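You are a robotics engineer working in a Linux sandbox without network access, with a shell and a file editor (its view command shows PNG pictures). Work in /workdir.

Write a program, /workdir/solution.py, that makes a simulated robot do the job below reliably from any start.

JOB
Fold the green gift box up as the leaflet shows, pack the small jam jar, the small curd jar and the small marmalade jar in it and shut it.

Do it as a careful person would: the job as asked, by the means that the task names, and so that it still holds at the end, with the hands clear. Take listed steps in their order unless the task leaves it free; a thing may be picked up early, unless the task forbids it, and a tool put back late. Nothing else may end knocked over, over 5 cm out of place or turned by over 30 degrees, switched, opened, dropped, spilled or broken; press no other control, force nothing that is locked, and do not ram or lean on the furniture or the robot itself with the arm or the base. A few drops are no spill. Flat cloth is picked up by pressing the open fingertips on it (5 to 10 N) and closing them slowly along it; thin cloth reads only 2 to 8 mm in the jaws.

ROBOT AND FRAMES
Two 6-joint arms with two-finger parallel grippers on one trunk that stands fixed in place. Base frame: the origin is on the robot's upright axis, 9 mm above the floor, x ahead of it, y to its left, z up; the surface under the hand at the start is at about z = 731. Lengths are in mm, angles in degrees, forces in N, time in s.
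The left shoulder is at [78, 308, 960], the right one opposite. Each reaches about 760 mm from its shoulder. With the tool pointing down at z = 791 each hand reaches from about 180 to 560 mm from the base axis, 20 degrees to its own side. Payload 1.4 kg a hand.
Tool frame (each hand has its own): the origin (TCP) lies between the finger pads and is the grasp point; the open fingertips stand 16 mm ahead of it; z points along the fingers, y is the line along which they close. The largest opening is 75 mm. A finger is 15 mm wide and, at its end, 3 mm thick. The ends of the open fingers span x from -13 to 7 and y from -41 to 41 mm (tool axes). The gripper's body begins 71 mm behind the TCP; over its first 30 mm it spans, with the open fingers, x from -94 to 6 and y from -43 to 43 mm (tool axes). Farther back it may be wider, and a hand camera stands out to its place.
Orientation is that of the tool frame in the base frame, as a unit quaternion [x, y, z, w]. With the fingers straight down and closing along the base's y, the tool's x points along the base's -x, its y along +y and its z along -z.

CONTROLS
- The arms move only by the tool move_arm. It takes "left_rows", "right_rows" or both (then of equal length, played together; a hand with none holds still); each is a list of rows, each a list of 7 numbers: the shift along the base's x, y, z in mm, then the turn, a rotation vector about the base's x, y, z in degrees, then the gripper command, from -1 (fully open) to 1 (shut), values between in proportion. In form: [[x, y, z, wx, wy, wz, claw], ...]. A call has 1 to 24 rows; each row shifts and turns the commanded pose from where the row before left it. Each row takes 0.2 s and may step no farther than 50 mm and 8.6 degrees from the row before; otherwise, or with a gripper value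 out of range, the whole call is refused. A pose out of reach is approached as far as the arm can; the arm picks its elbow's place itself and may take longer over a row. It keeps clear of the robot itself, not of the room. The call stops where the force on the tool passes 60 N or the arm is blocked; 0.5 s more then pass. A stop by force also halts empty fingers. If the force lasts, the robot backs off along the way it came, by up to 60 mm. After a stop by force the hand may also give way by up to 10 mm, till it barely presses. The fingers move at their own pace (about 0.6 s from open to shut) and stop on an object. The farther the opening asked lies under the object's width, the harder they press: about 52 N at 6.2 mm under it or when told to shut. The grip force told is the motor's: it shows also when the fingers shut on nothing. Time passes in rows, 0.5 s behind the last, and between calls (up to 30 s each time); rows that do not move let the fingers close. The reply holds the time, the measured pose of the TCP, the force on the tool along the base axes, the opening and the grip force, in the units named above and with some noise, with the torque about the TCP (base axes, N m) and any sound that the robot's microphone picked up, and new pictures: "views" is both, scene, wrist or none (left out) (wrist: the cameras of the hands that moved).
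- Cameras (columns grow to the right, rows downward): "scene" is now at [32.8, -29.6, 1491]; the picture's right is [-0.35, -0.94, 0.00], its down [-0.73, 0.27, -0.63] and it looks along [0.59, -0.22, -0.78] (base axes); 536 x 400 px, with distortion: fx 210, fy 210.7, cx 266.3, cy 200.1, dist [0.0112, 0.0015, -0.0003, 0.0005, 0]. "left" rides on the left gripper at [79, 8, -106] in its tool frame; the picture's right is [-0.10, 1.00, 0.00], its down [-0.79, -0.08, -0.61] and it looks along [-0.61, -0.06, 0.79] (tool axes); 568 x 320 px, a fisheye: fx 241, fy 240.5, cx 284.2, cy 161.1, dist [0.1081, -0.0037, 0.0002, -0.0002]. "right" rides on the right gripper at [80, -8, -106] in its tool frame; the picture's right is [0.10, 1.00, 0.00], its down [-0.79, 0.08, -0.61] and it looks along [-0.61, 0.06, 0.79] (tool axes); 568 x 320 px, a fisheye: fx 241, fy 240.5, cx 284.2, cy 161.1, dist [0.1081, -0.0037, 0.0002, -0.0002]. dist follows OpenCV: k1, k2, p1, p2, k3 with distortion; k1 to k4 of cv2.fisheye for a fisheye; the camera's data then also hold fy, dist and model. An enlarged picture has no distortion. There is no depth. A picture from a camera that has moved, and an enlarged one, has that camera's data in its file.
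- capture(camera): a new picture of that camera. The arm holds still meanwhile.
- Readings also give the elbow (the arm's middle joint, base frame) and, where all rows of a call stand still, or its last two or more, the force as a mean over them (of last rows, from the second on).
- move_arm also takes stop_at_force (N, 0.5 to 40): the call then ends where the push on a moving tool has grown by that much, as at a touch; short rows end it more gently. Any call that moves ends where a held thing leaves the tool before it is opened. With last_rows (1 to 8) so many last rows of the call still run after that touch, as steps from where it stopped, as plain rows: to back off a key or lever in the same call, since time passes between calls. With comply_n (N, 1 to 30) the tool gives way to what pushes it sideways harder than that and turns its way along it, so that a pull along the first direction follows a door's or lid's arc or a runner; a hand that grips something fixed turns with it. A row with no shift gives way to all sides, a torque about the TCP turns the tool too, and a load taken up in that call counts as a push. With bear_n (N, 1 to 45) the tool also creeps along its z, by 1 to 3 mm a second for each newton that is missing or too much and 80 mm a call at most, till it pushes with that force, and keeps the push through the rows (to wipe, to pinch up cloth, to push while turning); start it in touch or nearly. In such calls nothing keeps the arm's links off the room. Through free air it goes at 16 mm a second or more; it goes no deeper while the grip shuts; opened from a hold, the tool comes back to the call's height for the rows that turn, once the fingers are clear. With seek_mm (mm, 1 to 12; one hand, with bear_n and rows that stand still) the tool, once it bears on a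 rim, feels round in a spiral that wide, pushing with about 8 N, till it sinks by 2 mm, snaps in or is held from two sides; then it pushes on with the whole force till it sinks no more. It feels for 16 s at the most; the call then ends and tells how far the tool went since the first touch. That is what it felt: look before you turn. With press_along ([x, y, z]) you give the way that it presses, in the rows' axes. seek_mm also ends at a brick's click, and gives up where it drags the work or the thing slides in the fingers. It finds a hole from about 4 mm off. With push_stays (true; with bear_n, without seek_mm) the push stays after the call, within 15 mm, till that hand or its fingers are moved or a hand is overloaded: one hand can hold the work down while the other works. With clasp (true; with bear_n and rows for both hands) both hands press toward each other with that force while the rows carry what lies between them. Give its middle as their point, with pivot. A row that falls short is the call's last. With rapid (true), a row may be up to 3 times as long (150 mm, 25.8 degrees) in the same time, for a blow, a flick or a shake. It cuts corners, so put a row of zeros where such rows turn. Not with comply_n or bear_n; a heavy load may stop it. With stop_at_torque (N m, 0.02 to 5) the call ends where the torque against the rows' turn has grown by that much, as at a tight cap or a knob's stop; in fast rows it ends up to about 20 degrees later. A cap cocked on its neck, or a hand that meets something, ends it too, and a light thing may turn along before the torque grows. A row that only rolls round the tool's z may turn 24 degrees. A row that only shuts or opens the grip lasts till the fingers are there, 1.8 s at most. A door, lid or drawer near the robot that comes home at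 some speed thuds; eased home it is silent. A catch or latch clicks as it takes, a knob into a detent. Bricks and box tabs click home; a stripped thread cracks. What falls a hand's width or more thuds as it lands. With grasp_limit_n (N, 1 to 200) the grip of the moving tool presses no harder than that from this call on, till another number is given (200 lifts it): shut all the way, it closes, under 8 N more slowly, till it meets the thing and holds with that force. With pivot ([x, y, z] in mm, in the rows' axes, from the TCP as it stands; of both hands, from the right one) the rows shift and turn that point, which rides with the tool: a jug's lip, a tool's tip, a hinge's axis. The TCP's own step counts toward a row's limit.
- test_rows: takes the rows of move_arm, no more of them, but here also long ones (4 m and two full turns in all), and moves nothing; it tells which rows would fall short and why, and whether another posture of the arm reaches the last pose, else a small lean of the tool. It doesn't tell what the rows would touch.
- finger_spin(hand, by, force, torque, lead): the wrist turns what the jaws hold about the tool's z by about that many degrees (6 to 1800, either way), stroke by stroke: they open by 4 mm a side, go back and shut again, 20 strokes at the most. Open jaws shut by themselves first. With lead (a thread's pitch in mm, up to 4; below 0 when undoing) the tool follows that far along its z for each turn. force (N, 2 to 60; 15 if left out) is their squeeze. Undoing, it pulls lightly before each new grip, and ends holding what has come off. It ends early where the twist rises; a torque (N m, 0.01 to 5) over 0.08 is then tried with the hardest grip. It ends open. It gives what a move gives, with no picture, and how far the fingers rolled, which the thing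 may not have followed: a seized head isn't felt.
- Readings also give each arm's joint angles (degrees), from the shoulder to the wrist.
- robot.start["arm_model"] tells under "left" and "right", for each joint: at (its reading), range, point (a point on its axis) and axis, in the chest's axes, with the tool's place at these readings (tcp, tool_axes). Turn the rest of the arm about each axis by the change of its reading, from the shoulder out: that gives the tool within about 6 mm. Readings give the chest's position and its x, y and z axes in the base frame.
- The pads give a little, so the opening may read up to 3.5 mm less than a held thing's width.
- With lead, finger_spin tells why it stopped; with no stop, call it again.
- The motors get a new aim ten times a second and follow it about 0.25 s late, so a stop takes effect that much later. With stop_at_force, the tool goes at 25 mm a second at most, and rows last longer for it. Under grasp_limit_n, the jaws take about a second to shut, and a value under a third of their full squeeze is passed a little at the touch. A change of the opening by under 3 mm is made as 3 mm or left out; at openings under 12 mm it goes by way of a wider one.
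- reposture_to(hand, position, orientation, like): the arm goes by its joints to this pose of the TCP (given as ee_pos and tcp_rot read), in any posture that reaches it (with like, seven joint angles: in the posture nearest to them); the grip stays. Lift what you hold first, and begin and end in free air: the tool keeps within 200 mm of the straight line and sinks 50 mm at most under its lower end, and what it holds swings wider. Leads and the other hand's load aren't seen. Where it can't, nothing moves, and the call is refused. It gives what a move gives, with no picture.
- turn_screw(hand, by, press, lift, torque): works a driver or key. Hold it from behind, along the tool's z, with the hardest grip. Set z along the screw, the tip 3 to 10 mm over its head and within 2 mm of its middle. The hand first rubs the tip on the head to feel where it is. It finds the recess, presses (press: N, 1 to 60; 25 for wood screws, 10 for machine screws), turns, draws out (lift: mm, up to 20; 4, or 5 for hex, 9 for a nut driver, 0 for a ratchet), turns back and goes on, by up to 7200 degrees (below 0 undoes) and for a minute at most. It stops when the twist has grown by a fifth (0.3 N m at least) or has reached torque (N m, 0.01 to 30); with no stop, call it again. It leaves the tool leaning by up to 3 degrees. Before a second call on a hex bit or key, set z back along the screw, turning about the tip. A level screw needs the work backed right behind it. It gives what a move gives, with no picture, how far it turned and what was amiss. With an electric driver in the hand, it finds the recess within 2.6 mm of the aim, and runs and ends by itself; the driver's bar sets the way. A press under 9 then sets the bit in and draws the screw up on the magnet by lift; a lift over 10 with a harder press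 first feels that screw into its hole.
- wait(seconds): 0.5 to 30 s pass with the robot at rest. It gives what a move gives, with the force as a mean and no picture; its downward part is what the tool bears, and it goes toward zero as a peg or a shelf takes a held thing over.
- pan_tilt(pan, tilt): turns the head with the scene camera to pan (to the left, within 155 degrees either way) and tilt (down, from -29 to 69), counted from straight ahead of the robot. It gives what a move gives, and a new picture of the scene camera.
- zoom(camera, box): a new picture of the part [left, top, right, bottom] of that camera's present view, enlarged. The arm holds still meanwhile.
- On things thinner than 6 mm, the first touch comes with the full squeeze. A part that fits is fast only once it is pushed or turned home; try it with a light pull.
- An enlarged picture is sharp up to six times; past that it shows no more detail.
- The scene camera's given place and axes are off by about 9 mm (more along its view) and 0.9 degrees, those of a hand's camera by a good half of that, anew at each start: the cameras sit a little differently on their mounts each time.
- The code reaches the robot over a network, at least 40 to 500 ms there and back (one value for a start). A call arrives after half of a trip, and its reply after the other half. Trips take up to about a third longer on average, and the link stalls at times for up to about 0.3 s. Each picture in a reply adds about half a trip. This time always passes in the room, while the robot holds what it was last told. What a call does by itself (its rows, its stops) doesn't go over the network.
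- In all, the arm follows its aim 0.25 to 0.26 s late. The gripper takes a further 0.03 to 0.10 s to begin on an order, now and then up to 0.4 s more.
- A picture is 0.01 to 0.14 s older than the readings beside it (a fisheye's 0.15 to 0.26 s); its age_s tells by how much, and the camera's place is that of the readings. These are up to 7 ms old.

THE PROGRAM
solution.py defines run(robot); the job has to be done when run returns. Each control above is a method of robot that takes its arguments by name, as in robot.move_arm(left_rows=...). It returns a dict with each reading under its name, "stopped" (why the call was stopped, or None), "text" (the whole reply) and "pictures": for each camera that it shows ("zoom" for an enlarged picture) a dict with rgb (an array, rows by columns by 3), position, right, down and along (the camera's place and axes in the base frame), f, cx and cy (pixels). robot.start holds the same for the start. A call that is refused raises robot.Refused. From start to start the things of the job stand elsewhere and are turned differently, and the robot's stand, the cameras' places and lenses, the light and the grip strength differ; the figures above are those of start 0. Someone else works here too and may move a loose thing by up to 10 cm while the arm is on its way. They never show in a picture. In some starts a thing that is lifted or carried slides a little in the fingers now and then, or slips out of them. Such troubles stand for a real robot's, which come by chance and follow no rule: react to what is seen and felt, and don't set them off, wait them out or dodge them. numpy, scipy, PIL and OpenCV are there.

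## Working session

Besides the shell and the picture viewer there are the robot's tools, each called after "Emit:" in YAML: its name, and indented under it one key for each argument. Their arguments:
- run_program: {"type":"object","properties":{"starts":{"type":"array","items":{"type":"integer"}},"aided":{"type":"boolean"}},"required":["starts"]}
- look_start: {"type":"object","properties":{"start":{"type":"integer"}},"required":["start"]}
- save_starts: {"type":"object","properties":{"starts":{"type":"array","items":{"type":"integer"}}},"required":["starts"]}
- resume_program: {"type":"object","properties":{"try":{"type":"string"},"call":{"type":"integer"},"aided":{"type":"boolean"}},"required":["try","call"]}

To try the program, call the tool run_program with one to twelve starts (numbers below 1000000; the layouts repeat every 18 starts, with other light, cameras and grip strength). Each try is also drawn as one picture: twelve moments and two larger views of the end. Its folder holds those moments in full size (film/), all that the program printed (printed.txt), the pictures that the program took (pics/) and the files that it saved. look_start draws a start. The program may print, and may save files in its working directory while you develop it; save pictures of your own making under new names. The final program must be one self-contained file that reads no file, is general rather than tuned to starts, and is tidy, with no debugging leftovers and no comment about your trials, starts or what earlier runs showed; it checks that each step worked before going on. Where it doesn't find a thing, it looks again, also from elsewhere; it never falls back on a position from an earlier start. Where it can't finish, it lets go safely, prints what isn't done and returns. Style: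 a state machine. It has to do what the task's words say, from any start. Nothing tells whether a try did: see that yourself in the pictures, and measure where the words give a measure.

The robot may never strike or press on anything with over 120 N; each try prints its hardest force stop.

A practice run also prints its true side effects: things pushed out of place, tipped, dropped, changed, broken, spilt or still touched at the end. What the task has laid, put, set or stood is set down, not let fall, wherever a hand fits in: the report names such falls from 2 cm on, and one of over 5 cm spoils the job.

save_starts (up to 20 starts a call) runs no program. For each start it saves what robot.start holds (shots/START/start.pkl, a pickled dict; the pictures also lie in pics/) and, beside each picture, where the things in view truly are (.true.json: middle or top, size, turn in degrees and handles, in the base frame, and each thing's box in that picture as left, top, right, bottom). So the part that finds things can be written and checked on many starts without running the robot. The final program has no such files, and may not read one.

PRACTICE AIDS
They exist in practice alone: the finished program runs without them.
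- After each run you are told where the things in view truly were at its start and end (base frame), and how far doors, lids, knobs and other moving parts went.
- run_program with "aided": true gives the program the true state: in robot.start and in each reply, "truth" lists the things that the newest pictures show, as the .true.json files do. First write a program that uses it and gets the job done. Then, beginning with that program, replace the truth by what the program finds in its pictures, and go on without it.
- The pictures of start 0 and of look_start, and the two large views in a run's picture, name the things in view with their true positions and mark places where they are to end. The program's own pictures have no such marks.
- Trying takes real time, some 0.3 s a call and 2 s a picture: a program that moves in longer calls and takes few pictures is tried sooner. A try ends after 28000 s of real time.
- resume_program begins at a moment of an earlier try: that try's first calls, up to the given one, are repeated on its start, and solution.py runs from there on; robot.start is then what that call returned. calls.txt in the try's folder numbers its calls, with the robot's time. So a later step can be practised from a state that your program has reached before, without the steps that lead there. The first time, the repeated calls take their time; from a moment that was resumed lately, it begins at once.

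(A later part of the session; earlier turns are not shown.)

```bash
cd /workdir && cp src/h_walls.py /tmp/h_exp.py && cp /tmp/h_old.py src/h_walls.py && cat src/i_jars.py src/j_lid.py
```

```text
# ---------------------------------------------------------------- jars

JAR_COUNT, JAR_GRIP = 3, 25
SLOTS = {"left": [(0, -3), (-50, 10), (50, 10)], "right": [(0, -3), (50, 10), (-50, 10)]}
PACKING_ROOM = at_height(both_halves([(130, -90), (170, 110), (110, 220)]), 0)


def hand_for(point):
    return "left" if point[1] > 0 else "right"


def in_box(rig, jar):
    return np.all(abs(carry(inverse(rig.box), jar.middle)[:2]) < (HALF_X, HALF_Y))


def spots_in_box(rig, jars):
    return [carry(inverse(rig.box), jar.middle)[:2] for jar in jars if jar.upright and in_box(rig, jar)][:JAR_COUNT]


def slots_for(spots):
    return min(itertools.permutations(SLOTS["left"], len(spots)), key=lambda slots: np.sum(np.subtract(slots, spots) ** 2))


def jars_on_table(job):
    """The middles of the jars that stand outside the box. If the hands hide one, they wait elsewhere."""
    rig, table, jars = job.rig, job.table, []

    def with_those_in(picture, camera):
        seen = [jar for jar in find_jars(picture, camera, rig.box[2, 3])
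                if table.margin(jar.middle) > 0 and jar.middle[0] < 850]
        job.filled = max(job.filled, set(slots_for(spots_in_box(rig, seen))), key=len)
        return distinct(jars + [jar for jar in seen if not in_box(rig, jar)])

    def missing():
        return sum(jar.upright for jar in jars) + len(job.filled) < JAR_COUNT

    for waiting in ((), (330, 230, 40)):
        rig.travel({hand: aside(rig, hand, *waiting) for hand in HANDS})
        for along in np.linspace(table.ends[0], table.ends[1] - 500, 3):
            strip = list(itertools.product((0, 520), (along, along + 500), rig.box[2:3, 3]))
            picture = rig.close_up(carry(table.frame, strip))
            jars = with_those_in(picture, rig.head_camera(picture))
        for hand in HANDS:
            if missing():
                jars = with_those_in(*rig.view(hand))
        if not missing():
            break
    require(len(jars) + len(job.filled) >= JAR_COUNT, "a jar isn't in view")
    return [jar.middle for jar in jars[:JAR_COUNT - len(job.filled)]]


def grasp_comfort(table, hand, pose, others):
    """How far a hand that is round a jar stays from its limits, the leaflet and the other jars."""
    fingers = carry(pose, list(itertools.product((6, -25), (-42, 42), (0,))) + [(6, 0, -25), (-50, 0, -45)])
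    gaps = [np.linalg.norm(fingers - other, axis=1).min() - 30 for other in others]
    corners = carry(pose, HAND_CORNERS)
    return min(comfort(hand, pose), comfort(hand, up(pose, 60)), table.leaflet_gap(corners).min() - 5,
               corners[:, 2].min() - pose[2, 3] + JAR_HEIGHT / 2, *gaps)


def jar_grasp(table, hand, middle, others, destination):
    """The plainest grasp, in the base frame, that is comfortable here and at destination(grasp, middle)."""
    def merit(way):
        pose = leaning(hand, middle + 7 * Z, *way) @ frame((5, 0, 8))
        least = min(grasp_comfort(table, hand, end, others) for end in (pose, destination(pose, middle)))
        return 10 * min(least, 12) - abs(way[0] - 8) - abs(way[1]) / 6 - 150 * abs(pose[2, 1]), pose

    return max(map(merit, itertools.product(range(-45, 66, 5), range(-90, 91, 15))), key=lambda pair: pair[0])[1]


def sight_jar(rig, hand, middle, others):
    """Where the hand's camera sees the jar near middle. The size that it sees tells the hand's true height."""
    picture, camera = rig.view(hand)
    seen = [jar.middle for jar in find_jars(picture, camera, rig.box[2, 3])
            if np.linalg.norm(jar.middle - middle) < 130 and not in_box(rig, jar)
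            and all(np.linalg.norm(jar.middle - other) > 30 for other in others)]
    require(seen, "the jar has gone")
    rough = min(seen, key=lambda point: np.linalg.norm(point - middle))
    exact = ranged(picture, camera, rough)
    if exact is None or abs(exact[2] - rough[2]) > 25:
        return rough
    rig.trim[hand][2] += rough[2] - exact[2]
    return vec(*exact[:2], rough[2])


def take_jar(rig, table, hand, middle, others, destination):
    """Grips the jar that was seen at middle. Returns the hand's pose now and at the destination."""
    for _ in range(4):
        pose = jar_grasp(table, hand, middle, others, destination)
        rig.travel({hand: Goal(inverse(rig.box) @ up(pose, 60), FULL_OPENING)}, grasp_limit_n=200)
        before, middle = middle, sight_jar(rig, hand, middle, others)
        if np.linalg.norm(middle - before) < 12:
            break
    pose = shifted(pose, *(middle - before))
    rig.go(hand, inverse(rig.box) @ up(pose, 35))
    rig.settle(hand, tolerance=2)
    rig.go(hand, inverse(rig.box) @ pose, speed=80)
    require(abs(rig.lag(hand)[2]) < 8, "the fingers have met something")
    rig.go(hand, Goal(inverse(rig.box) @ pose, 0), grasp_limit_n=JAR_GRIP, rest=5)
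    require_jar(rig, hand)
    return inverse(rig.box) @ pose, inverse(rig.box) @ destination(pose, middle)


def holds_jar(rig, hand):
    return rig.opening[hand] == 0 and 34 < rig.width(hand) < 48


def require_jar(rig, hand):
    require(holds_jar(rig, hand), f"the {hand} hand holds no jar")


def set_down(rig, hand, pose, clear, tolerance=20):
    rig.go(hand, Goal(pose, push=-2 * Z), speed=50)
    require_jar(rig, hand)
    require(rig.lag(hand)[2] > -tolerance, "the jar has met something on its way down")
    rig.go(hand, Goal(pose, 53), None, None, up(pose, clear), grasp_limit_n=200)


@contextlib.contextmanager
def carrying(rig, hand, origin):
    """Whatever goes wrong on the way, a jar that is still held is stood back where it was."""
    try:
        yield
    except Trouble:
        if holds_jar(rig, hand):
            rig.go(hand, *[up(pose, 100 - pose[2, 3]) for pose in (rig.pose(hand), origin)], up(origin, 25))
            set_down(rig, hand, origin, 60)
        raise


def parking_spot(table, room, middle, others):
    spots = at_height(GRID[::4, ::4].reshape(-1, 2), middle[2])
    spots = spots[(table.margin(spots) > 55) & (table.leaflet_gap(spots) > 70) & (spots[:, 0] > 300)]
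    spots = [spot for spot in spots if hand_for(spot) == hand_for(middle) and room(spot) > 10
             and all(np.linalg.norm(spot - other) > 100 for other in others)]
    require(spots, "there is no room for a jar")
    return min(spots, key=lambda spot: np.linalg.norm(spot - middle) - 10 * min(room(spot), 35))


def move_jar(rig, table, middle, spot, others):
    hand = hand_for(middle)

    def destination(grasp, middle):
        swing = outward(hand, spot)[0] - outward(hand, middle)[0]
        return about(spot, swing * Z) @ shifted(grasp, *(spot - middle))

    here, there = take_jar(rig, table, hand, middle, others, destination)
    crossing = any(np.linalg.norm(np.linspace(middle, spot, 20) - other, axis=1).min() < 80 for other in others)
    with carrying(rig, hand, here):
        rig.go(hand, *[up(end, 60 if crossing else 24) for end in (here, there)])
        set_down(rig, hand, there, 60)


def park_jars(job, area, reach):
    """Stands the jars outside an area and within a reach of the shoulders. Returns their middles."""
    def room(middle):
        return min(reach - outward(hand_for(middle), middle)[1], gap_to(area, middle) - 30)

    for _ in range(3 * JAR_COUNT):
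        jars = jars_on_table(job)
        if all(room(middle) > 0 for middle in jars):
            return jars
        middle, *others = sorted(jars, key=lambda middle: (room(middle) > 0, -abs(middle[1])))
        move_jar(job.rig, job.table, middle, parking_spot(job.table, room, middle, others), others)
    raise Trouble("a jar is still in the way")


def clear_jars(job):
    park_jars(job, work_area(job.table, job.rig.box, job.plan), 630)


def pack_jar(job, middle, others):
    rig, hand = job.rig, hand_for(middle)
    side, slot = 1 if hand == "right" else -1, next(slot for slot in SLOTS[hand] if slot not in job.filled)

    def destination(grasp, middle):
        closing = math.degrees(math.atan2(grasp[1, 1], grasp[0, 1]))
        return rig.box @ frame((*slot, BOARD + JAR_HEIGHT / 2), turn((-90 * side - closing) * Z)) @ shifted(grasp, *-middle)

    here, inside = take_jar(rig, job.table, hand, middle, others, destination)
    halfway = frame((220 * side, -10, 115), between(here, inside, 0.6)[:3, :3])
    roomy = shifted(inside, 0.1 * slot[0], 0, 0)
    with carrying(rig, hand, here):
        rig.go(hand, up(here, 60), halfway, up(roomy, 85))
        require_jar(rig, hand)
        rig.look(hand)
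        rig.go(hand, up(roomy, 72), up(roomy, 48), speed=80)
        rig.settle(hand, tolerance=2)
        rig.go(hand, up(roomy, 20), speed=50)
        set_down(rig, hand, inside, 90, tolerance=12)
    job.filled.add(slot)
    rig.go(hand, beside(hand))


def shift_jar(rig, spot, slot):
    hand, side = ("right", 1) if spot[0] > 0 else ("left", -1)
    here, there = (sided(hand, hand_pose((side * x + 3, np.clip(y, -17, 17), 29), 180, (8, -y / 3))) for x, y in (spot, slot))
    rig.travel({hand: beside(hand)})
    rig.travel({hand: Goal(up(here, 60), 56)})
    rig.look(hand)
    rig.go(hand, up(here, 42))
    rig.settle(hand, tolerance=2)
    rig.go(hand, Goal(here, push=-Z), speed=40)
    rig.go(hand, Goal(here, 0), grasp_limit_n=JAR_GRIP, rest=5)
    require_jar(rig, hand)
    rig.go(hand, up(here, 9), up(there, 9), speed=50)
    rig.settle(hand, tolerance=2)
    set_down(rig, hand, there, 85)
    rig.go(hand, beside(hand))


def arrange_jars(job):
    """Stands packed jars back in their slots. Elsewhere they would be in the way of the next jar, a wing or the flap."""
    rig = job.rig
    for _ in range(2 * len(job.filled)):
        rig.look("scene")
        picture = rig.close_up(carry(rig.box, np.concatenate(box_outlines(rig.folds))))
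        spots = spots_in_box(rig, find_jars(picture, rig.head_camera(picture), rig.box[2, 3] + BOARD))
        slots = slots_for(spots)
        job.filled = max(set(slots), job.filled, key=len)
        astray = [(spot, slot) for spot, slot in zip(spots, slots) if abs(spot[0] - slot[0]) > 7.5 or spot[1] < -19]
        if not astray:
            return
        shift_jar(rig, *min(astray, key=lambda pair: abs(pair[1][0])))
        rig.travel({hand: aside(rig, hand) for hand in HANDS})


def pack_jars(job):
    for _ in range(2 * JAR_COUNT):
        jars = park_jars(job, [hull(carry(job.rig.box, PACKING_ROOM))], 520)
        arrange_jars(job)
        if not jars:
            return
        hands = [hand_for(middle) for middle in jars]
        jars.sort(key=lambda middle: (-hands.count(hand_for(middle)), abs(middle[1])))
        pack_jar(job, jars[0], jars[1:])
    raise Trouble("a jar is still outside")


# ---------------------------------------------------------------- leaflet step 6: wings and flap

def lid_frames(lid, **folds):
    return panel_frames({"back": 89, "lid": lid, **{name.replace("_", " "): angle for name, angle in folds.items()}})


def fold_wings(job):
    """Both wings are pinched; each is folded in turn while the other steadies the lid."""
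    rig = job.rig

    def grip(hand, angle, skew=0, back=0):
        T = lid_frames(rig.folds["lid"], right_wing=angle)["right wing"] @ about(vec(WING_X + 38, 0, 1.5), -skew * Y)
        return sided(hand, backed(T @ pointing((WING_X + 24, LID_Y + 58, 1.5), vec(cos(25), sin(25), 0), X), back))

    def reach(hand, back=0):
        angle = rig.folds[f"{hand} wing"]
        return grip(hand, angle, max(0, 35 - angle), back)

    rig.travel({hand: beside(hand) for hand in HANDS})
    rig.move({hand: [Goal(reach(hand, 65), 56)] for hand in HANDS})
    for hand in HANDS:
        rig.look(hand, "lid", doubt=4)
    rig.move({hand: [reach(hand), None, Goal(grip(hand, 35), 0)] for hand in HANDS}, speed=100, rest=3)
    turns = {"left": (60, 85, 112, 112, 85, 58, 55, 55, 58), "right": (35, 35, 35, 35, 60, 85, 112, 112, 85)}
    for hand in HANDS:
        require_card(rig, hand)
    rig.move({hand: [Goal(grip(hand, angle), push=-2 * Z) for angle in turns[hand]] for hand in HANDS}, speed=100)
    rig.move({hand: [grip(hand, 57), Goal(grip(hand, 55), 36), None, grip(hand, 55, back=75)] for hand in HANDS},
             speed=100)
    rig.folds.update({f"{hand} wing": 55 for hand in HANDS})
    rig.expect_box(6, 2)
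    for hand in HANDS:
        rig.look(hand, "lid", f"{hand} wing")
        require_fold(rig, f"{hand} wing", 35, 95)


def fold_flap(job):
    """The open fingers draw the lid upright, where the flap can't slip out of them, and then fold it far over."""
    rig, hand, other = job.rig, "right", "left"

    def grip(lid, angle, skew=0, back=0):
        T = lid_frames(lid, flap=angle)["flap"] @ about(vec(0, END_Y - 12, 1.5), skew * X)
        return backed(T @ pointing((40, END_Y - 24, 1.5), vec(sin(42), cos(42), 0), X), back)

    def astride(lid, lean, back=0):
        return grip(lid, rig.folds["flap"], max(0, lean - lid - rig.folds["flap"]), back)

    rig.travel({side: beside(side) for side in HANDS})
    press(rig, other, sided(other, hand_pose((87, -14, 66), 25, (18, -12))), 18)
    rig.go(hand, Goal(astride(rig.folds["lid"], 55, 110), 50), astride(rig.folds["lid"], 30, 60))
    rig.look(hand, "lid", "flap", doubt=4)
    lid, upright = rig.folds["lid"], astride(0, 20)
    rig.go(hand, astride(lid, 30), None, astride(lid / 2, 25), upright, Goal(upright, 0), speed=100, rest=3)
    require_card(rig, hand)
    rig.go(hand, grip(-18, 40), grip(-36, 70), grip(-52, 100), grip(-60, 128), speed=100, rest=1)
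    rig.go(hand, *[grip(*step) for step in ((-52, 100), (-35, 68), (-10, 64), (16, 58), (2, 62))],
           Goal(grip(2, 62), 36), None, grip(2, 62, 0, 40), up(grip(2, 62, -15, 40), 35), speed=100)
    rig.folds.update(lid=-8, flap=65)
    lift_off(rig, other, 60)
    rig.move({side: [beside(side)] for side in HANDS})
    rig.look(hand, "lid", "flap", doubt=6)
    require_fold(rig, "flap", job.choice((61, 59, 54, 45)), 100)


# ---------------------------------------------------------------- leaflet step 7: the lid

LID_PLACES = [dict(lid=38, flap=62), dict(lid=56, flap=52), dict(lid=72, flap=103), dict(lid=81, flap=98),
              dict(lid=91, flap=88)]


def look_at_lid(rig):
    """Seen from low beside the box, the lid stands out against what is behind it."""
    hand = "left" if heading(rig.box) < -98 else "right"
    rig.travel({side: beside(side) for side in HANDS})
    rig.travel({hand: Goal(sided(hand, hand_pose((150, -25, 40), 90, (66, -20))), FULL_OPENING)})
    rig.look(hand, "lid", "flap", doubt=6, otherwise=LID_PLACES)
    rig.travel({hand: beside(hand)})


def lid_corner(hand, lid, lean, x, gap, span, inward=0.0, closing=0.0, rise=33, lever=63):
    """One finger behind the lid, the other on the outside of its wing. The wrist can't follow the lid far back."""
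    tip = vec(x, LID_Y + lever, -gap)
    T = lid_frames(lid)["lid"] @ about(tip, max(0, -12 - lid) * X + lean * Y)
    pose = T @ pointing(tip + span / 2 * Z, vec(cos(rise), sin(rise), 0), Y)
    return sided(hand, Goal(pose, span, -vec(inward, closing * cos(lid), closing * sin(lid))))


def hold_end(rig, hand):
    press(rig, hand, sided(hand, hand_pose((88, -4, 66), 70, (26, -8))), 26)


WAY_OVER_WING = ((0, 125, 13, 46), (5, 68, 9, 46, 2), (8, 52, 5, 36, 2), (8, 50, 0, 25, 1.5))


def clamping(hand, lid, down):
    goal = lid_corner(hand, lid, *WAY_OVER_WING[-1])
    return goal._replace(push=goal.push - down * Z)


def clamp_wing(rig, hand):
    """Folds a wing so far over that its spring clamps the lid between the fingers."""
    rig.go(hand, beside(hand), lid_corner(hand, rig.folds["lid"], -2, 165, 11, 46))
    rig.look(hand, "lid", f"{hand} wing", doubt=4)
    rig.go(hand, *[lid_corner(hand, rig.folds["lid"], *step) for step in WAY_OVER_WING], clamping(hand, 2, 2), speed=80)
    rig.folds.update({f"{hand} wing": 148, "lid": 0})


def unclamp_wing(rig, hand, lid, lean):
    rig.go(hand, *[lid_corner(hand, lid, lean, *step[1:4]) for step in WAY_OVER_WING[-2::-1]], beside(hand), speed=80)
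    rig.folds.update({f"{hand} wing": 85, "lid": lid - 5})
    rig.look(hand, "lid", f"{hand} wing", doubt=6)


def lead_wings_in(rig, hand, other):
    """Both hands clamp their wings and lead them into the box; the other hand then lets go.

    The wing that is clamped last is softened first, since it would else shove the box into the first clamp.
    """
    if rig.folds[f"{hand} wing"] < 70:
        hold_end(rig, other)
        clamp_wing(rig, hand)
        unclamp_wing(rig, hand, 0, 5)
        lift_off(rig, other, 60)
        rig.go(other, beside(other))
    hold_front(rig, hand)
    clamp_wing(rig, other)
    let_go(rig, hand)
    clamp_wing(rig, hand)
    rig.expect_box(8, 2)
    rig.look(hand, "lid")
    require(abs(rig.lag(hand)[0]) < 16, "the box has slid out of a clamp")
    rig.move({side: [clamping(side, lid, 3) for lid in (2, 18, 34, 50, 64, 64, 64, 58)] for side in HANDS}, speed=60)
    rig.expect_box(10, 3)
    unclamp_wing(rig, other, 50, 20)
    require_fold(rig, f"{other} wing", 80, 110)


def lower_lid(job):
    """With the wings inside, one hand holds the box while the other creases the lid, which would else spring open."""
    rig, hand, other = job.rig, "right", "left"

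    def over_lid(lid):
        return [(lid, 45, 140, 33, 70, 0, 0, 28), (lid, 50, 70, 9, 70, 0, 0, 28, 80)]

    if wings_inside(rig) and rig.folds["lid"] > 28:
        return
    rig.travel({side: beside(side) for side in HANDS})
    if wings_inside(rig):
        way_in = over_lid(rig.folds["lid"] - 5)
    else:
        lead_wings_in(rig, hand, other)
        require_fold(rig, "lid", job.choice((42, 40, 34, 30)), 75)
        lid = np.clip(rig.folds["lid"] + 3, 38, 48)
        lever = carry(inverse(lid_frames(lid)["lid"]), rig.pose(hand)[:3, 3])[1] - LID_Y
        way_in = [(lid, 20, 56, 2, 38, 1, 2.2, 33, lever), (lid - 2, 45, 60, 3, 62, 0, 1.6, 30, 76)]
    hold_end(rig, other)
    creasing = [(48, 55, 48, 3, 70, 0, 1.6, 28, 88), (78, 55, 48, 3, 70, 0, job.choice((3.3, 4.5, 6)), 22, 76)]
    rig.go(hand, *[lid_corner(hand, *step) for step in way_in + creasing], speed=80, rest=2)
    rig.go(hand, *[lid_corner(hand, *step) for step in ((52, 55, 56, 7, 70, 0, 0, 25, 78), *over_lid(42)[::-1])],
           beside(hand), speed=80)
    rig.folds.update({f"{hand} wing": 88, "lid": 40})
    rig.expect_box(4, 2)
    rig.look(hand, "lid", "flap", f"{hand} wing", doubt=6)
    lift_off(rig, other, 60)
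    require(wings_inside(rig), "a wing has stayed outside")
    require_fold(rig, "lid", 28, 100)


def astride_flap(lid, flap, reach, behind, closing=0.0, folding=0.0, span=None):
    """One finger behind the flap's crease, the other on the flap or, with a span, level in front of it."""
    frames = lid_frames(lid, flap=flap)
    rear = carry(frames["lid"], (28, FLAP_Y - behind, -2))
    fore = rear - span * vec(0, cos(6), sin(6)) if span else carry(frames["flap"], (28, FLAP_Y + reach, -1))
    rear[2] = max(rear[2], fore[2] - 10)
    across = unit(fore - rear)
    wrist = vec(0.5, 0, 1) - across * across[2]
    return Goal(pointing((rear + fore) / 2, wrist, X), min(FULL_OPENING, np.linalg.norm(fore - rear)),
                closing * frames["lid"][:3, 2] + folding * (frames["flap"][:3, 2] - 0.2 * X))


def raise_lid(rig, hand):
    """Lifts the lid by a finger under its flap, so that the flap's edge will pass over the front wall."""
    def under(lid, x, gap, force=0.0):
        T = lid_frames(lid, flap=rig.folds["flap"])["flap"]
        return Goal(hand_pose(carry(T, (x, FLAP_Y + 26, BOARD + gap)), 90, (58, -12)), 0, -force * T[:3, 2])

    lid = rig.folds["lid"]
    rig.go(hand, under(lid, 125, -5), under(lid, 95, 14))
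    rig.go(hand, under(lid, 62, 16), under(36, 62, 10, 1.5), None, under(46, 62, 16), under(46, 125, 5), speed=60)
    rig.folds["lid"] = 47


def flap_edge(rig):
    return carry(panel_frames(rig.folds)["flap"], (0, END_Y, BOARD / 2))


def is_tucked(rig):
    _, y, z = flap_edge(rig)
    return y > -HALF_Y - 10 and z < WALL - 8


def tuck_flap(job):
    """While the other hand holds the box, the flap is squeezed toward the lid and led down inside the front wall."""
    rig, hand, other = job.rig, "right", "left"
    if is_tucked(rig):
        return
    rig.travel({side: beside(side) for side in HANDS})
    hold_end(rig, other)
    hold = rig.goal[other]

    def work(*steps, firmness=0.0):
        """The push grows by firmness for each millimetre that the hand has fallen behind."""
        extra = np.zeros(3)
        for goal in itertools.starmap(astride_flap, steps):
            goal = goal._replace(push=goal.push + extra)
            rig.move({hand: [goal], other: [hold._replace(push=hold.push - 0.7 * goal.push[1] * Y)]}, speed=60, rest=2)
            extra += firmness * rig.lag(hand) * (0, 1, 1.5)

    if rig.folds["lid"] > 52:
        raise_lid(rig, hand)
    above = up(astride_flap(rig.folds["lid"], rig.folds["flap"], 45, 34).pose, 25)
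    rig.go(hand, Goal(shifted(above, 100, 0, 0), 70), above)
    rig.look(hand, "lid", "flap")
    lid, flap = rig.folds["lid"], rig.folds["flap"]
    low = np.clip(lid, 40, 44)
    work((lid, flap, 45, 34))
    work((low, 82, 45, 40, 0, 1), (low + 1, 98, 45, 45, 0.3, 2), (low + 1, 110, 45, 45, 1, 2.8),
         (low + 2, 122, 45, 45, 2.2, 3.5), firmness=job.choice((0.1, 0.18)))
    rig.folds.update(lid=low + 10, flap=112)
    rig.glance(hand, "lid", "flap", otherwise=[dict(lid=68, flap=85)])
    require(rig.folds["lid"] < 60 and flap_edge(rig)[1] > -HALF_Y, "the flap wouldn't pass inside the front wall")
    work((60, 120, 45, 45, 4, 4.5), (76, 100, 0, 40, 4, 0, 58), (90, 90, 0, 40, 5, 0, 68), (91, 90, 0, 40, 10, 0, 68))
    rig.go(hand, Goal(rig.pose(hand), FULL_OPENING))
    for side in (hand, other):
        lift_off(rig, side, 80)
    rig.folds.update(LID_PLACES[-1])
    look_at_lid(rig)
    require(is_tucked(rig), "the flap has stayed outside")


def press_lid(job):
    """The lid is let go slowly, so that the friction of its flap and wings can hold it."""
    rig, hand = job.rig, "right"
    home = hand_pose((0, -30, WALL + 2), 90, (10, -10))
    rig.travel({hand: Goal(up(home, 75), 0)})
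    rig.go(hand, Goal(home, push=-2 * Z), speed=30)
    rig.go(hand, Goal(home, push=-job.choice((14, 20, 26)) * Z), speed=40, rest=5)
    rig.go(hand, up(rig.pose(hand), 14), speed=7)
    lift_off(rig, hand, 60)
    look_at_lid(rig)
    require_fold(rig, "lid", job.choice((86, 86, 84, 82)), 100)
```

```bash
cd /workdir && cat src/k_main.py dev/mk.sh dev/sm.sh
```

```text
# ---------------------------------------------------------------- the state machine

def survey(job):
    """Finds the blank and the table, and chooses where to fold."""
    rig = job.rig
    rig.overview = rig.picture("scene", "pan_tilt", pan=job.choice((0, 25, -25)), tilt=58)
    rig.expect_box(0, 0, frame(450 * X))
    search_box(rig, "scene", [rig.folds])
    picture, (x, y) = rig.picture("scene"), rig.box[:2, 3]
    rig.travel({hand: aside(rig, hand, np.clip(x - 130, 290, 380), np.clip(170 + side * y, 0, 420), -25)
                for hand, side in zip(HANDS, (1, -1))})
    for hand in HANDS:
        rig.look(hand)
    job.table = Table(picture, rig.head_camera(picture), rig.box)
    require(np.ptp(job.table.ends) > 700 and job.table.margin(rig.box[:3, 3]) > 0, "the table's edges aren't clear")
    job.plan = make_plan(job.table, rig.box)


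def step_back(job):
    search_box(job.rig, "scene", job.shapes)
    require_fold(job.rig, "lid", 76, 105)


def recover(job):
    """Finds the box again after a mishap, with the hands' cameras where the head's fails."""
    if job.plan:
        search_box(job.rig, job.choice(("scene", "scene", *HANDS)), job.shapes + [job.rig.folds])
        if wings_inside(job.rig):
            look_at_lid(job.rig)
    job.failures[State.RECOVER] = 0


class State(Enum):
    SURVEY = "find the blank"
    CLEAR = "stand the jars aside"
    PLACE = "slide the blank within reach"
    EDGES = "lift the blank's edges off the table"
    FRONT = "raise the front wall"
    BACK = "raise the back wall"
    TURN = "turn the box to the front"
    EARS = "fold the ears in"
    SIDES = "raise the side walls"
    LEFT_ROLL = "roll the left side wall in"
    RIGHT_ROLL = "roll the right side wall in"
    PACK = "pack the jars"
    WINGS = "fold the lid's wings"
    FLAP = "fold the tuck flap"
    LID = "lower the lid with its wings inside"
    SQUARE = "set the box square again"
    TUCK = "tuck the flap in"
    SHUT = "press the lid home"
    CHECK = "see that the lid stays shut"
    RECOVER = "find the box again"


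class Step(NamedTuple):
    """A state's work, the earlier states to go over when it fails, and the folds that it changes, in their order."""
    work: Callable
    rests_on: tuple = ()
    stages: list = []


def ears(wall, angle):
    return {f"{hand} {wall} ear": angle for hand in HANDS}


def roll_stages(hand):
    return [{"back": 84}, *(dict(zip(side_panels(hand), angles)) for angles in (SPRUNG_OPEN, LOCKED))]


STEPS = {
    State.SURVEY: Step(survey),
    State.CLEAR: Step(clear_jars),
    State.PLACE: Step(place_blank, (State.CLEAR,)),
    State.EDGES: Step(lift_edges, (State.CLEAR, State.PLACE), [{"front": 18}, {"flap": 18}]),
    State.FRONT: Step(raise_front, (State.EDGES,), [{"front": 45}, {"front": 86, **ears("front", -35)}]),
    State.BACK: Step(raise_back, (State.EDGES,), [{"back": 38}, {"back": 82, "lid": -32, **ears("back", -35)}]),
    State.TURN: Step(turn_box),
    State.EARS: Step(fold_ears, (State.TURN,), [{"right front ear": 85}, {"right back ear": 85},
                                                {"left front ear": 85, "front": 66}, {"left back ear": 85, "back": 60}]),
    State.SIDES: Step(raise_sides, (State.TURN,), [{"front": 80}, {"right outer": 37}, {"left outer": 37}]),
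    State.LEFT_ROLL: Step(roll_left_side, (State.TURN, State.SIDES), roll_stages("left")),
    State.RIGHT_ROLL: Step(roll_right_side, (State.TURN, State.SIDES), roll_stages("right")),
    State.PACK: Step(pack_jars, (State.TURN,)),
    State.WINGS: Step(fold_wings, (State.TURN,), [{"left wing": 55}, {"right wing": 55}]),
    State.FLAP: Step(fold_flap, (State.TURN,), [{"flap": 65}, {"lid": -10}]),
    State.LID: Step(lower_lid, (State.TURN,), [{"left wing": 88}, {"right wing": 88}, {"lid": 18}, LID_PLACES[0]]),
    State.SQUARE: Step(turn_box),
    State.TUCK: Step(tuck_flap, (State.LID, State.SQUARE), LID_PLACES),
    State.SHUT: Step(press_lid, (State.LID, State.TUCK), LID_PLACES),
    State.CHECK: Step(step_back, (State.LID, State.TUCK, State.SHUT), LID_PLACES),
    State.RECOVER: Step(recover),
}
TRIES = 6


class Job:
    """Runs the states in their order. When one fails, the hands let go, the box is found again and it starts over."""

    def __init__(self, rig):
        self.rig = rig
        self.table = self.plan = self.state = None
        self.shapes = []
        self.filled = set()
        self.done = {State.RECOVER}
        self.failures = Counter()

    def choice(self, ways):
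        """Another of the ways for each new try at a state."""
        return ways[self.failures[self.state] % len(ways)]

    def to_do(self):
        return [state for state in State if state not in self.done]

    def release(self):
        """Takes the load off both hands, opens them and draws them clear."""
        rig = self.rig
        for hand in HANDS:
            barbed = rig.folds[f"{hand} wing"] > 120
            pose, opening = rig.pose(hand), min(FULL_OPENING, rig.width(hand) + (50 if barbed else 14))
            clear = backed(pose, 110 if barbed else 50)
            for goal in (pose, Goal(pose, opening), clear, up(clear, 70)):
                with contextlib.suppress(Trouble):
                    rig.go(hand, goal, speed=100, grasp_limit_n=200)

    def step(self, state):
        """Does the state's work and returns the next state, or None at the end."""
        self.state, step = state, STEPS[state]
        if state is not State.RECOVER:
            self.shapes = list(itertools.accumulate(step.stages, operator.or_, initial=dict(self.rig.folds)))
        try:
            step.work(self)
        except (Trouble, ValueError, cv2.error) as trouble:
            print(f"Trying to {state.value}: {trouble}.")
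            self.release()
            self.failures[state] += 1
            if self.failures[state] == TRIES:
                return None
            self.done -= set(step.rests_on)
            return State.RECOVER
        self.done.add(state)
        return next(iter(self.to_do()), None)


def run(robot):
    job, state = Job(Rig(robot)), State.SURVEY
    while state:
        state = job.step(state)
    left = "; ".join(state.value for state in job.to_do())
    print(f"Not done: {left}." if left else "The box is folded, packed and shut.")
#!/bin/bash
# mk.sh "args of develop"  |  mk.sh final
cd /workdir
if [ "$1" = final ]; then cat src/[a-k]_*.py > solution.py; else cat src/[a-k]_*.py dev/h.py $2 > solution.py; echo "def run(robot): develop(robot,$1)" >> solution.py; [ -n "$3" ] && cat $3 >> solution.py; fi; python3 -m py_compile solution.py
#!/bin/bash
# sm.sh RUN [v]
for d in /workdir/runs/$1*; do echo "== $(basename $d)"; if [ -n "$2" ]; then grep -E '^(STATE|!!|END|  !)|LOST' $d/log.txt; else grep -E '^(!!|END|  !)|LOST' $d/log.txt | grep -v 'heard: click'; fi | sed -E 's/ +/ /g; s/Trying to //' | cut -c1-170; done
```

```bash
cd /workdir && dev/mk.sh final && python3 -m pyflakes solution.py; diff /tmp/final_a.py solution.py
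```

```text
671,672c671,673
<             counts = np.histogram(cells @ vec(cos(angle), sin(angle), 0), marks, weights=votes)[0]
<             rise = np.convolve(counts, [1] * 5 + [-1] * 5, "same")
---
>             across = vec(cos(angle), sin(angle), 0)
>             counts = np.histogram(cells @ across, marks, weights=votes)[0]
>             rise = np.convolve(counts, [1] * 5 + [-1] * 5, "same") * (marks[1:] < blank[:3, 3] @ across)
1110c1111
<     def glance(self, hand, *free, place=None):
---
>     def glance(self, hand, *free, place=None, otherwise=()):
1115c1116
<             self.look(hand, *free, doubt=8)
---
>             self.look(hand, *free, doubt=8, otherwise=otherwise)
2068a2070
>     roomy = shifted(inside, 0.1 * slot[0], 0, 0)
2070c2072
<         rig.go(hand, up(here, 60), halfway, up(inside, 85))
---
>         rig.go(hand, up(here, 60), halfway, up(roomy, 85))
2073c2075
<         rig.go(hand, up(inside, 72), up(inside, 48), speed=80)
---
>         rig.go(hand, up(roomy, 72), up(roomy, 48), speed=80)
2074a2077
>         rig.go(hand, up(roomy, 20), speed=50)
2335c2338,2340
<     def work(*steps):
---
>     def work(*steps, firmness=0.0):
>         """The push grows by firmness for each millimetre that the hand has fallen behind."""
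>         extra = np.zeros(3)
2336a2342
>             goal = goal._replace(push=goal.push + extra)
2337a2344
>             extra += firmness * rig.lag(hand) * (0, 1, 1.5)
2345,2350c2352,2358
<     low = max(lid, 40)
<     work((lid, flap, 45, 34), (low, 82, 45, 40, 0, 1), (low + 1, 102, 45, 45, 0.5, 2.5), (low + 2, 122, 45, 45, 2.5, 4.5))
<     rig.folds.update(lid=low + 11, flap=110)
<     with contextlib.suppress(Trouble):
<         rig.glance(hand, "lid", "flap")
<     require(flap_edge(rig)[1] > -HALF_Y, "the flap wouldn't pass inside the front wall")
---
>     low = np.clip(lid, 40, 44)
>     work((lid, flap, 45, 34))
>     work((low, 82, 45, 40, 0, 1), (low + 1, 98, 45, 45, 0.3, 2), (low + 1, 110, 45, 45, 1, 2.8),
>          (low + 2, 122, 45, 45, 2.2, 3.5), firmness=job.choice((0.1, 0.18)))
>     rig.folds.update(lid=low + 10, flap=112)
>     rig.glance(hand, "lid", "flap", otherwise=[dict(lid=68, flap=85)])
>     require(rig.folds["lid"] < 60 and flap_edge(rig)[1] > -HALF_Y, "the flap wouldn't pass inside the front wall")
2386a2395
>     require(np.ptp(job.table.ends) > 700 and job.table.margin(rig.box[:3, 3]) > 0, "the table's edges aren't clear")
2465c2474
< TRIES = 4
---
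> TRIES = 6
python3.13: No module named pyflakes
```

Emit:
run_program:
  starts: [135,136,137,138,139,140,141,142,143,144,145,146]

```text
start 135: the program ran to its end; ended at 1076 s after 510 calls; force stops 0; side effects: none; picture: runs/172_start135/film.png
truly, at the start (base frame, mm): green gift box middle [476.0, -100.0, 748.0], turned -149.0 degrees; small jam jar middle [593.0, 214.0, 766.0], turned -138.0 degrees; green gift box inside top [478.0, -104.0, 749.0], turned -149.0 degrees; small curd jar middle [416.0, 123.0, 766.0], turned -156.0 degrees; small marmalade jar middle [462.0, -362.0, 766.0], turned 13.0 degrees; green gift box right front ear middle [337.0, -88.0, 748.0], turned to -0.0 degrees (shut 90.0, open 0.0); green gift box right wall top middle [339.0, -183.0, 748.0], turned to -0.0 degrees (shut 90.0, open 0.0); green gift box right inner wall middle [310.0, -200.0, 748.0], turned to -0.0 degrees (shut 90.0, open 0.0); green gift box right outer wall middle [369.0, -165.0, 748.0], turned to -0.0 degrees (shut 90.0, open 0.0); green gift box front wall middle [433.0, -29.0, 748.0], turned to 0.0 degrees (shut 90.0, open 0.0); green gift box right back ear middle [421.0, -228.0, 748.0], turned to 0.0 degrees (shut 90.0, open 0.0); green gift box left front ear middle [530.0, 28.0, 748.0], turned to -0.0 degrees (shut 90.0, open 0.0); green gift box back wall middle [519.0, -171.0, 748.0], turned to -0.0 degrees (shut 90.0, open 0.0); green gift box right lid wing middle [471.0, -295.0, 748.0], turned to 0.0 degrees (shut 90.0, open 0.0); green gift box lid middle [561.0, -241.0, 748.0], turned to -0.0 degrees (shut 90.0, open 0.0); green gift box left outer wall middle [583.0, -36.0, 748.0], turned to -0.0 degrees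 (shut 90.0, open 0.0)
truly, at the end (base frame, mm): green gift box middle [387.0, -15.0, 748.0], turned -93.0 degrees; small jam jar middle [376.0, -13.0, 769.0], turned 139.0 degrees; green gift box inside top [391.0, -15.0, 749.0], turned -93.0 degrees; small curd jar middle [393.0, 37.0, 769.0], turned 141.0 degrees; small marmalade jar middle [388.0, -68.0, 769.0], turned 116.0 degrees; green gift box right wall top middle [382.0, -105.0, 811.0], turned to 94.3 degrees (shut 90.0, open 0.0); green gift box right front ear middle [353.0, -103.0, 778.0], turned to 89.4 degrees (shut 90.0, open 0.0); green gift box right outer wall middle [382.0, -109.0, 780.0], turned to 89.6 degrees (shut 90.0, open 0.0); green gift box right inner wall middle [382.0, -101.0, 780.0], turned to 85.1 degrees (shut 90.0, open 0.0); green gift box right lid wing middle [384.0, -98.0, 786.0], turned to 89.0 degrees (shut 90.0, open 0.0); green gift box left wall top middle [392.0, 75.0, 811.0], turned to 94.6 degrees (shut 90.0, open 0.0); green gift box left front ear middle [363.0, 76.0, 778.0], turned to 89.4 degrees (shut 90.0, open 0.0)
truly, parts that move: green gift box right front ear turns from 90 (shut) to 0 (open) degrees: -0 at the start, -77.7 to 172 on the way, 89.4 at the end; green gift box right wall top turns from 90 (shut) to 0 (open) degrees: -0 at the start, -0 to 99.1 on the way, 94.3 at the end; green gift box right inner wall turns from 90 (shut) to 0 (open) degrees: -0 at the start, -0 to 99.8 on the way, 85.1 at the end; green gift box right outer wall turns from 90 (shut) to 0 (open) degrees: -0 at the start, -0 to 90.4 on the way, 89.6 at the end; green gift box front wall turns from 90 (shut) to 0 (open) degrees: 0 at the start, 0 to 161.2 on the way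, 89.2 at the end; green gift box right back ear turns from 90 (shut) to 0 (open) degrees: 0 at the start, -78.3 to 171.3 on the way, 89.5 at the end; green gift box left front ear turns from 90 (shut) to 0 (open) degrees: -0 at the start, -77.7 to 172 on the way, 89.4 at the end; green gift box back wall turns from 90 (shut) to 0 (open) degrees: -0 at the start, -0 to 161.4 on the way, 91.2 at the end
Trying to stand the jars aside: the jar has gone.
The box is folded, packed and shut.

start 136: the program ran to its end; ended at 1109 s after 555 calls; force stops 0; side effects: none; picture: runs/172_start136/film.png
truly, at the start (base frame, mm): green gift box middle [378.0, 13.0, 750.0], turned -66.0 degrees; small jam jar middle [547.0, 221.0, 768.0], turned -179.0 degrees; green gift box inside top [381.0, 14.0, 751.0], turned -66.0 degrees; small curd jar middle [448.0, 307.0, 768.0], turned 30.0 degrees; small marmalade jar middle [609.0, -188.0, 768.0], turned 60.0 degrees; green gift box right front ear middle [350.0, -124.0, 750.0], turned to -0.0 degrees (shut 90.0, open 0.0); green gift box front wall middle [302.0, -22.0, 750.0], turned to 0.0 degrees (shut 90.0, open 0.0); green gift box right outer wall middle [429.0, -101.0, 750.0], turned to -0.0 degrees (shut 90.0, open 0.0); green gift box right wall top middle [444.0, -133.0, 750.0], turned to -0.0 degrees (shut 90.0, open 0.0); green gift box right inner wall middle [458.0, -164.0, 750.0], turned to -0.0 degrees (shut 90.0, open 0.0); green gift box left front ear middle [257.0, 81.0, 750.0], turned to -0.0 degrees (shut 90.0, open 0.0); green gift box right back ear middle [498.0, -56.0, 750.0], turned to 0.0 degrees (shut 90.0, open 0.0); green gift box back wall middle [454.0, 47.0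, 750.0], turned to -0.0 degrees (shut 90.0, open 0.0); green gift box left outer wall middle [326.0, 126.0, 750.0], turned to -0.0 degrees (shut 90.0, open 0.0); green gift box left wall top middle [312.0, 158.0, 750.0], turned to -0.0 degrees (shut 90.0, open 0.0); green gift box left back ear middle [406.0, 149.0, 750.0], turned to 0.0 degrees (shut 90.0, open 0.0)
truly, at the end (base frame, mm): green gift box middle [400.0, 5.0, 750.0], turned -92.0 degrees; small jam jar middle [395.0, 7.0, 771.0], turned 98.0 degrees; green gift box inside top [404.0, 5.0, 751.0], turned -92.0 degrees; small curd jar middle [409.0, 57.0, 771.0], turned -64.0 degrees; green gift box left wall top middle [403.0, 95.0, 812.0], turned to 93.0 degrees (shut 90.0, open 0.0); green gift box right wall top middle [396.0, -85.0, 812.0], turned to 94.2 degrees (shut 90.0, open 0.0); green gift box left front ear middle [374.0, 96.0, 780.0], turned to 89.4 degrees (shut 90.0, open 0.0); green gift box right front ear middle [367.0, -84.0, 780.0], turned to 89.4 degrees (shut 90.0, open 0.0); green gift box left outer wall middle [404.0, 98.0, 781.0], turned to 89.6 degrees (shut 90.0, open 0.0); green gift box right outer wall middle [396.0, -89.0, 781.0], turned to 89.6 degrees (shut 90.0, open 0.0); green gift box left inner wall middle [403.0, 91.0, 782.0], turned to 86.4 degrees (shut 90.0, open 0.0); green gift box left lid wing middle [405.0, 87.0, 787.0], turned to 89.0 degrees (shut 90.0, open 0.0); green gift box right inner wall middle [396.0, -82.0, 781.0], turned to 85.2 degrees (shut 90.0, open 0.0); green gift box right lid wing middle [398.0, -78.0, 787.0], turned to 89.0 degrees (shut 90.0, open 0.0)
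truly, parts that move: green gift box right front ear turns from 90 (shut) to 0 (open) degrees: -0 at the start, -72.1 to 172 on the way, 89.4 at the end; green gift box front wall turns from 90 (shut) to 0 (open) degrees: 0 at the start, -0.1 to 160.1 on the way, 89.2 at the end; green gift box right outer wall turns from 90 (shut) to 0 (open) degrees: -0 at the start, -0.1 to 90.4 on the way, 89.6 at the end; green gift box right wall top turns from 90 (shut) to 0 (open) degrees: -0 at the start, -0 to 95.5 on the way, 94.2 at the end; green gift box right inner wall turns from 90 (shut) to 0 (open) degrees: -0 at the start, -0 to 111 on the way, 85.2 at the end; green gift box left front ear turns from 90 (shut) to 0 (open) degrees: -0 at the start, -72.1 to 172 on the way, 89.4 at the end; green gift box right back ear turns from 90 (shut) to 0 (open) degrees: 0 at the start, -69.7 to 171.7 on the way, 89.5 at the end; green gift box back wall turns from 90 (shut) to 0 (open) degrees: -0 at the start, -0.1 to 159.7 on the way, 91.2 at the end
The box is folded, packed and shut.

start 137: the program ran to its end; ended at 1247 s after 531 calls; force stops 0; side effects: none; picture: runs/172_start137/film.png
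truly, at the start (base frame, mm): green gift box middle [405.0, 220.0, 733.0], turned 92.0 degrees; small jam jar middle [177.0, 507.0, 751.0], turned -39.0 degrees; green gift box inside top [401.0, 220.0, 734.0], turned 92.0 degrees; small curd jar middle [273.0, 519.0, 751.0], turned 24.0 degrees; small marmalade jar middle [306.0, 60.0, 751.0], turned -60.0 degrees; green gift box left lid wing middle [244.0, 110.0, 733.0], turned to 0.0 degrees (shut 90.0, open 0.0); green gift box left back ear middle [327.0, 105.0, 733.0], turned to 0.0 degrees (shut 90.0, open 0.0); green gift box right back ear middle [321.0, 330.0, 733.0], turned to 0.0 degrees (shut 90.0, open 0.0); green gift box left inner wall middle [411.0, 26.0, 733.0], turned to -0.0 degrees (shut 90.0, open 0.0); green gift box left wall top middle [410.0, 60.0, 733.0], turned to -0.0 degrees (shut 90.0, open 0.0); green gift box right lid wing middle [238.0, 320.0, 733.0], turned to 0.0 degrees (shut 90.0, open 0.0); green gift box left outer wall middle [409.0, 95.0, 733.0], turned to -0.0 degrees (shut 90.0, open 0.0); green gift box right outer wall middle [402.0, 345.0, 733.0], turned to -0.0 degrees (shut 90.0, open 0.0); green gift box back wall middle [322.0, 218.0, 733.0], turned to -0.0 degrees (shut 90.0, open 0.0); green gift box right wall top middle [401.0, 380.0, 733.0], turned to -0.0 degrees (shut 90.0, open 0.0); green gift box lid middle [241.0, 215.0, 733.0], turned to -0.0 degrees (shut 90.0, open 0.0)
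truly, at the end (base frame, mm): green gift box middle [421.0, -14.0, 733.0], turned -94.0 degrees; small jam jar middle [414.0, -16.0, 754.0], turned 166.0 degrees; green gift box inside top [425.0, -14.0, 734.0], turned -94.0 degrees; small marmalade jar middle [428.0, 37.0, 754.0], turned -86.0 degrees; green gift box right wall top middle [415.0, -104.0, 796.0], turned to 93.5 degrees (shut 90.0, open 0.0); green gift box right front ear middle [386.0, -102.0, 763.0], turned to 89.4 degrees (shut 90.0, open 0.0); green gift box right outer wall middle [415.0, -108.0, 765.0], turned to 89.6 degrees (shut 90.0, open 0.0); green gift box right inner wall middle [415.0, -100.0, 765.0], turned to 85.9 degrees (shut 90.0, open 0.0); green gift box right lid wing middle [417.0, -96.0, 771.0], turned to 89.0 degrees (shut 90.0, open 0.0); green gift box left wall top middle [426.0, 76.0, 796.0], turned to 93.1 degrees (shut 90.0, open 0.0); green gift box left front ear middle [397.0, 78.0, 763.0], turned to 89.4 degrees (shut 90.0, open 0.0)
truly, parts that move: green gift box left lid wing turns from 90 (shut) to 0 (open) degrees: 0 at the start, -2.5 to 143.5 on the way, 89 at the end; green gift box left back ear turns from 90 (shut) to 0 (open) degrees: 0 at the start, -52.3 to 155.1 on the way, 89.5 at the end; green gift box right back ear turns from 90 (shut) to 0 (open) degrees: 0 at the start, -52.3 to 171.9 on the way, 89.5 at the end; green gift box left inner wall turns from 90 (shut) to 0 (open) degrees: -0 at the start, -0 to 111.2 on the way, 86.2 at the end; green gift box left wall top turns from 90 (shut) to 0 (open) degrees: -0 at the start, -0 to 93.3 on the way, 93.1 at the end; green gift box right lid wing turns from 90 (shut) to 0 (open) degrees: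 0 at the start, 0 to 146.9 on the way, 89 at the end; green gift box left outer wall turns from 90 (shut) to 0 (open) degrees: -0 at the start, -0 to 90.4 on the way, 89.6 at the end; green gift box right outer wall turns from 90 (shut) to 0 (open) degrees: -0 at the start, -0.2 to 90.4 on the way, 89.6 at the end
The box is folded, packed and shut.
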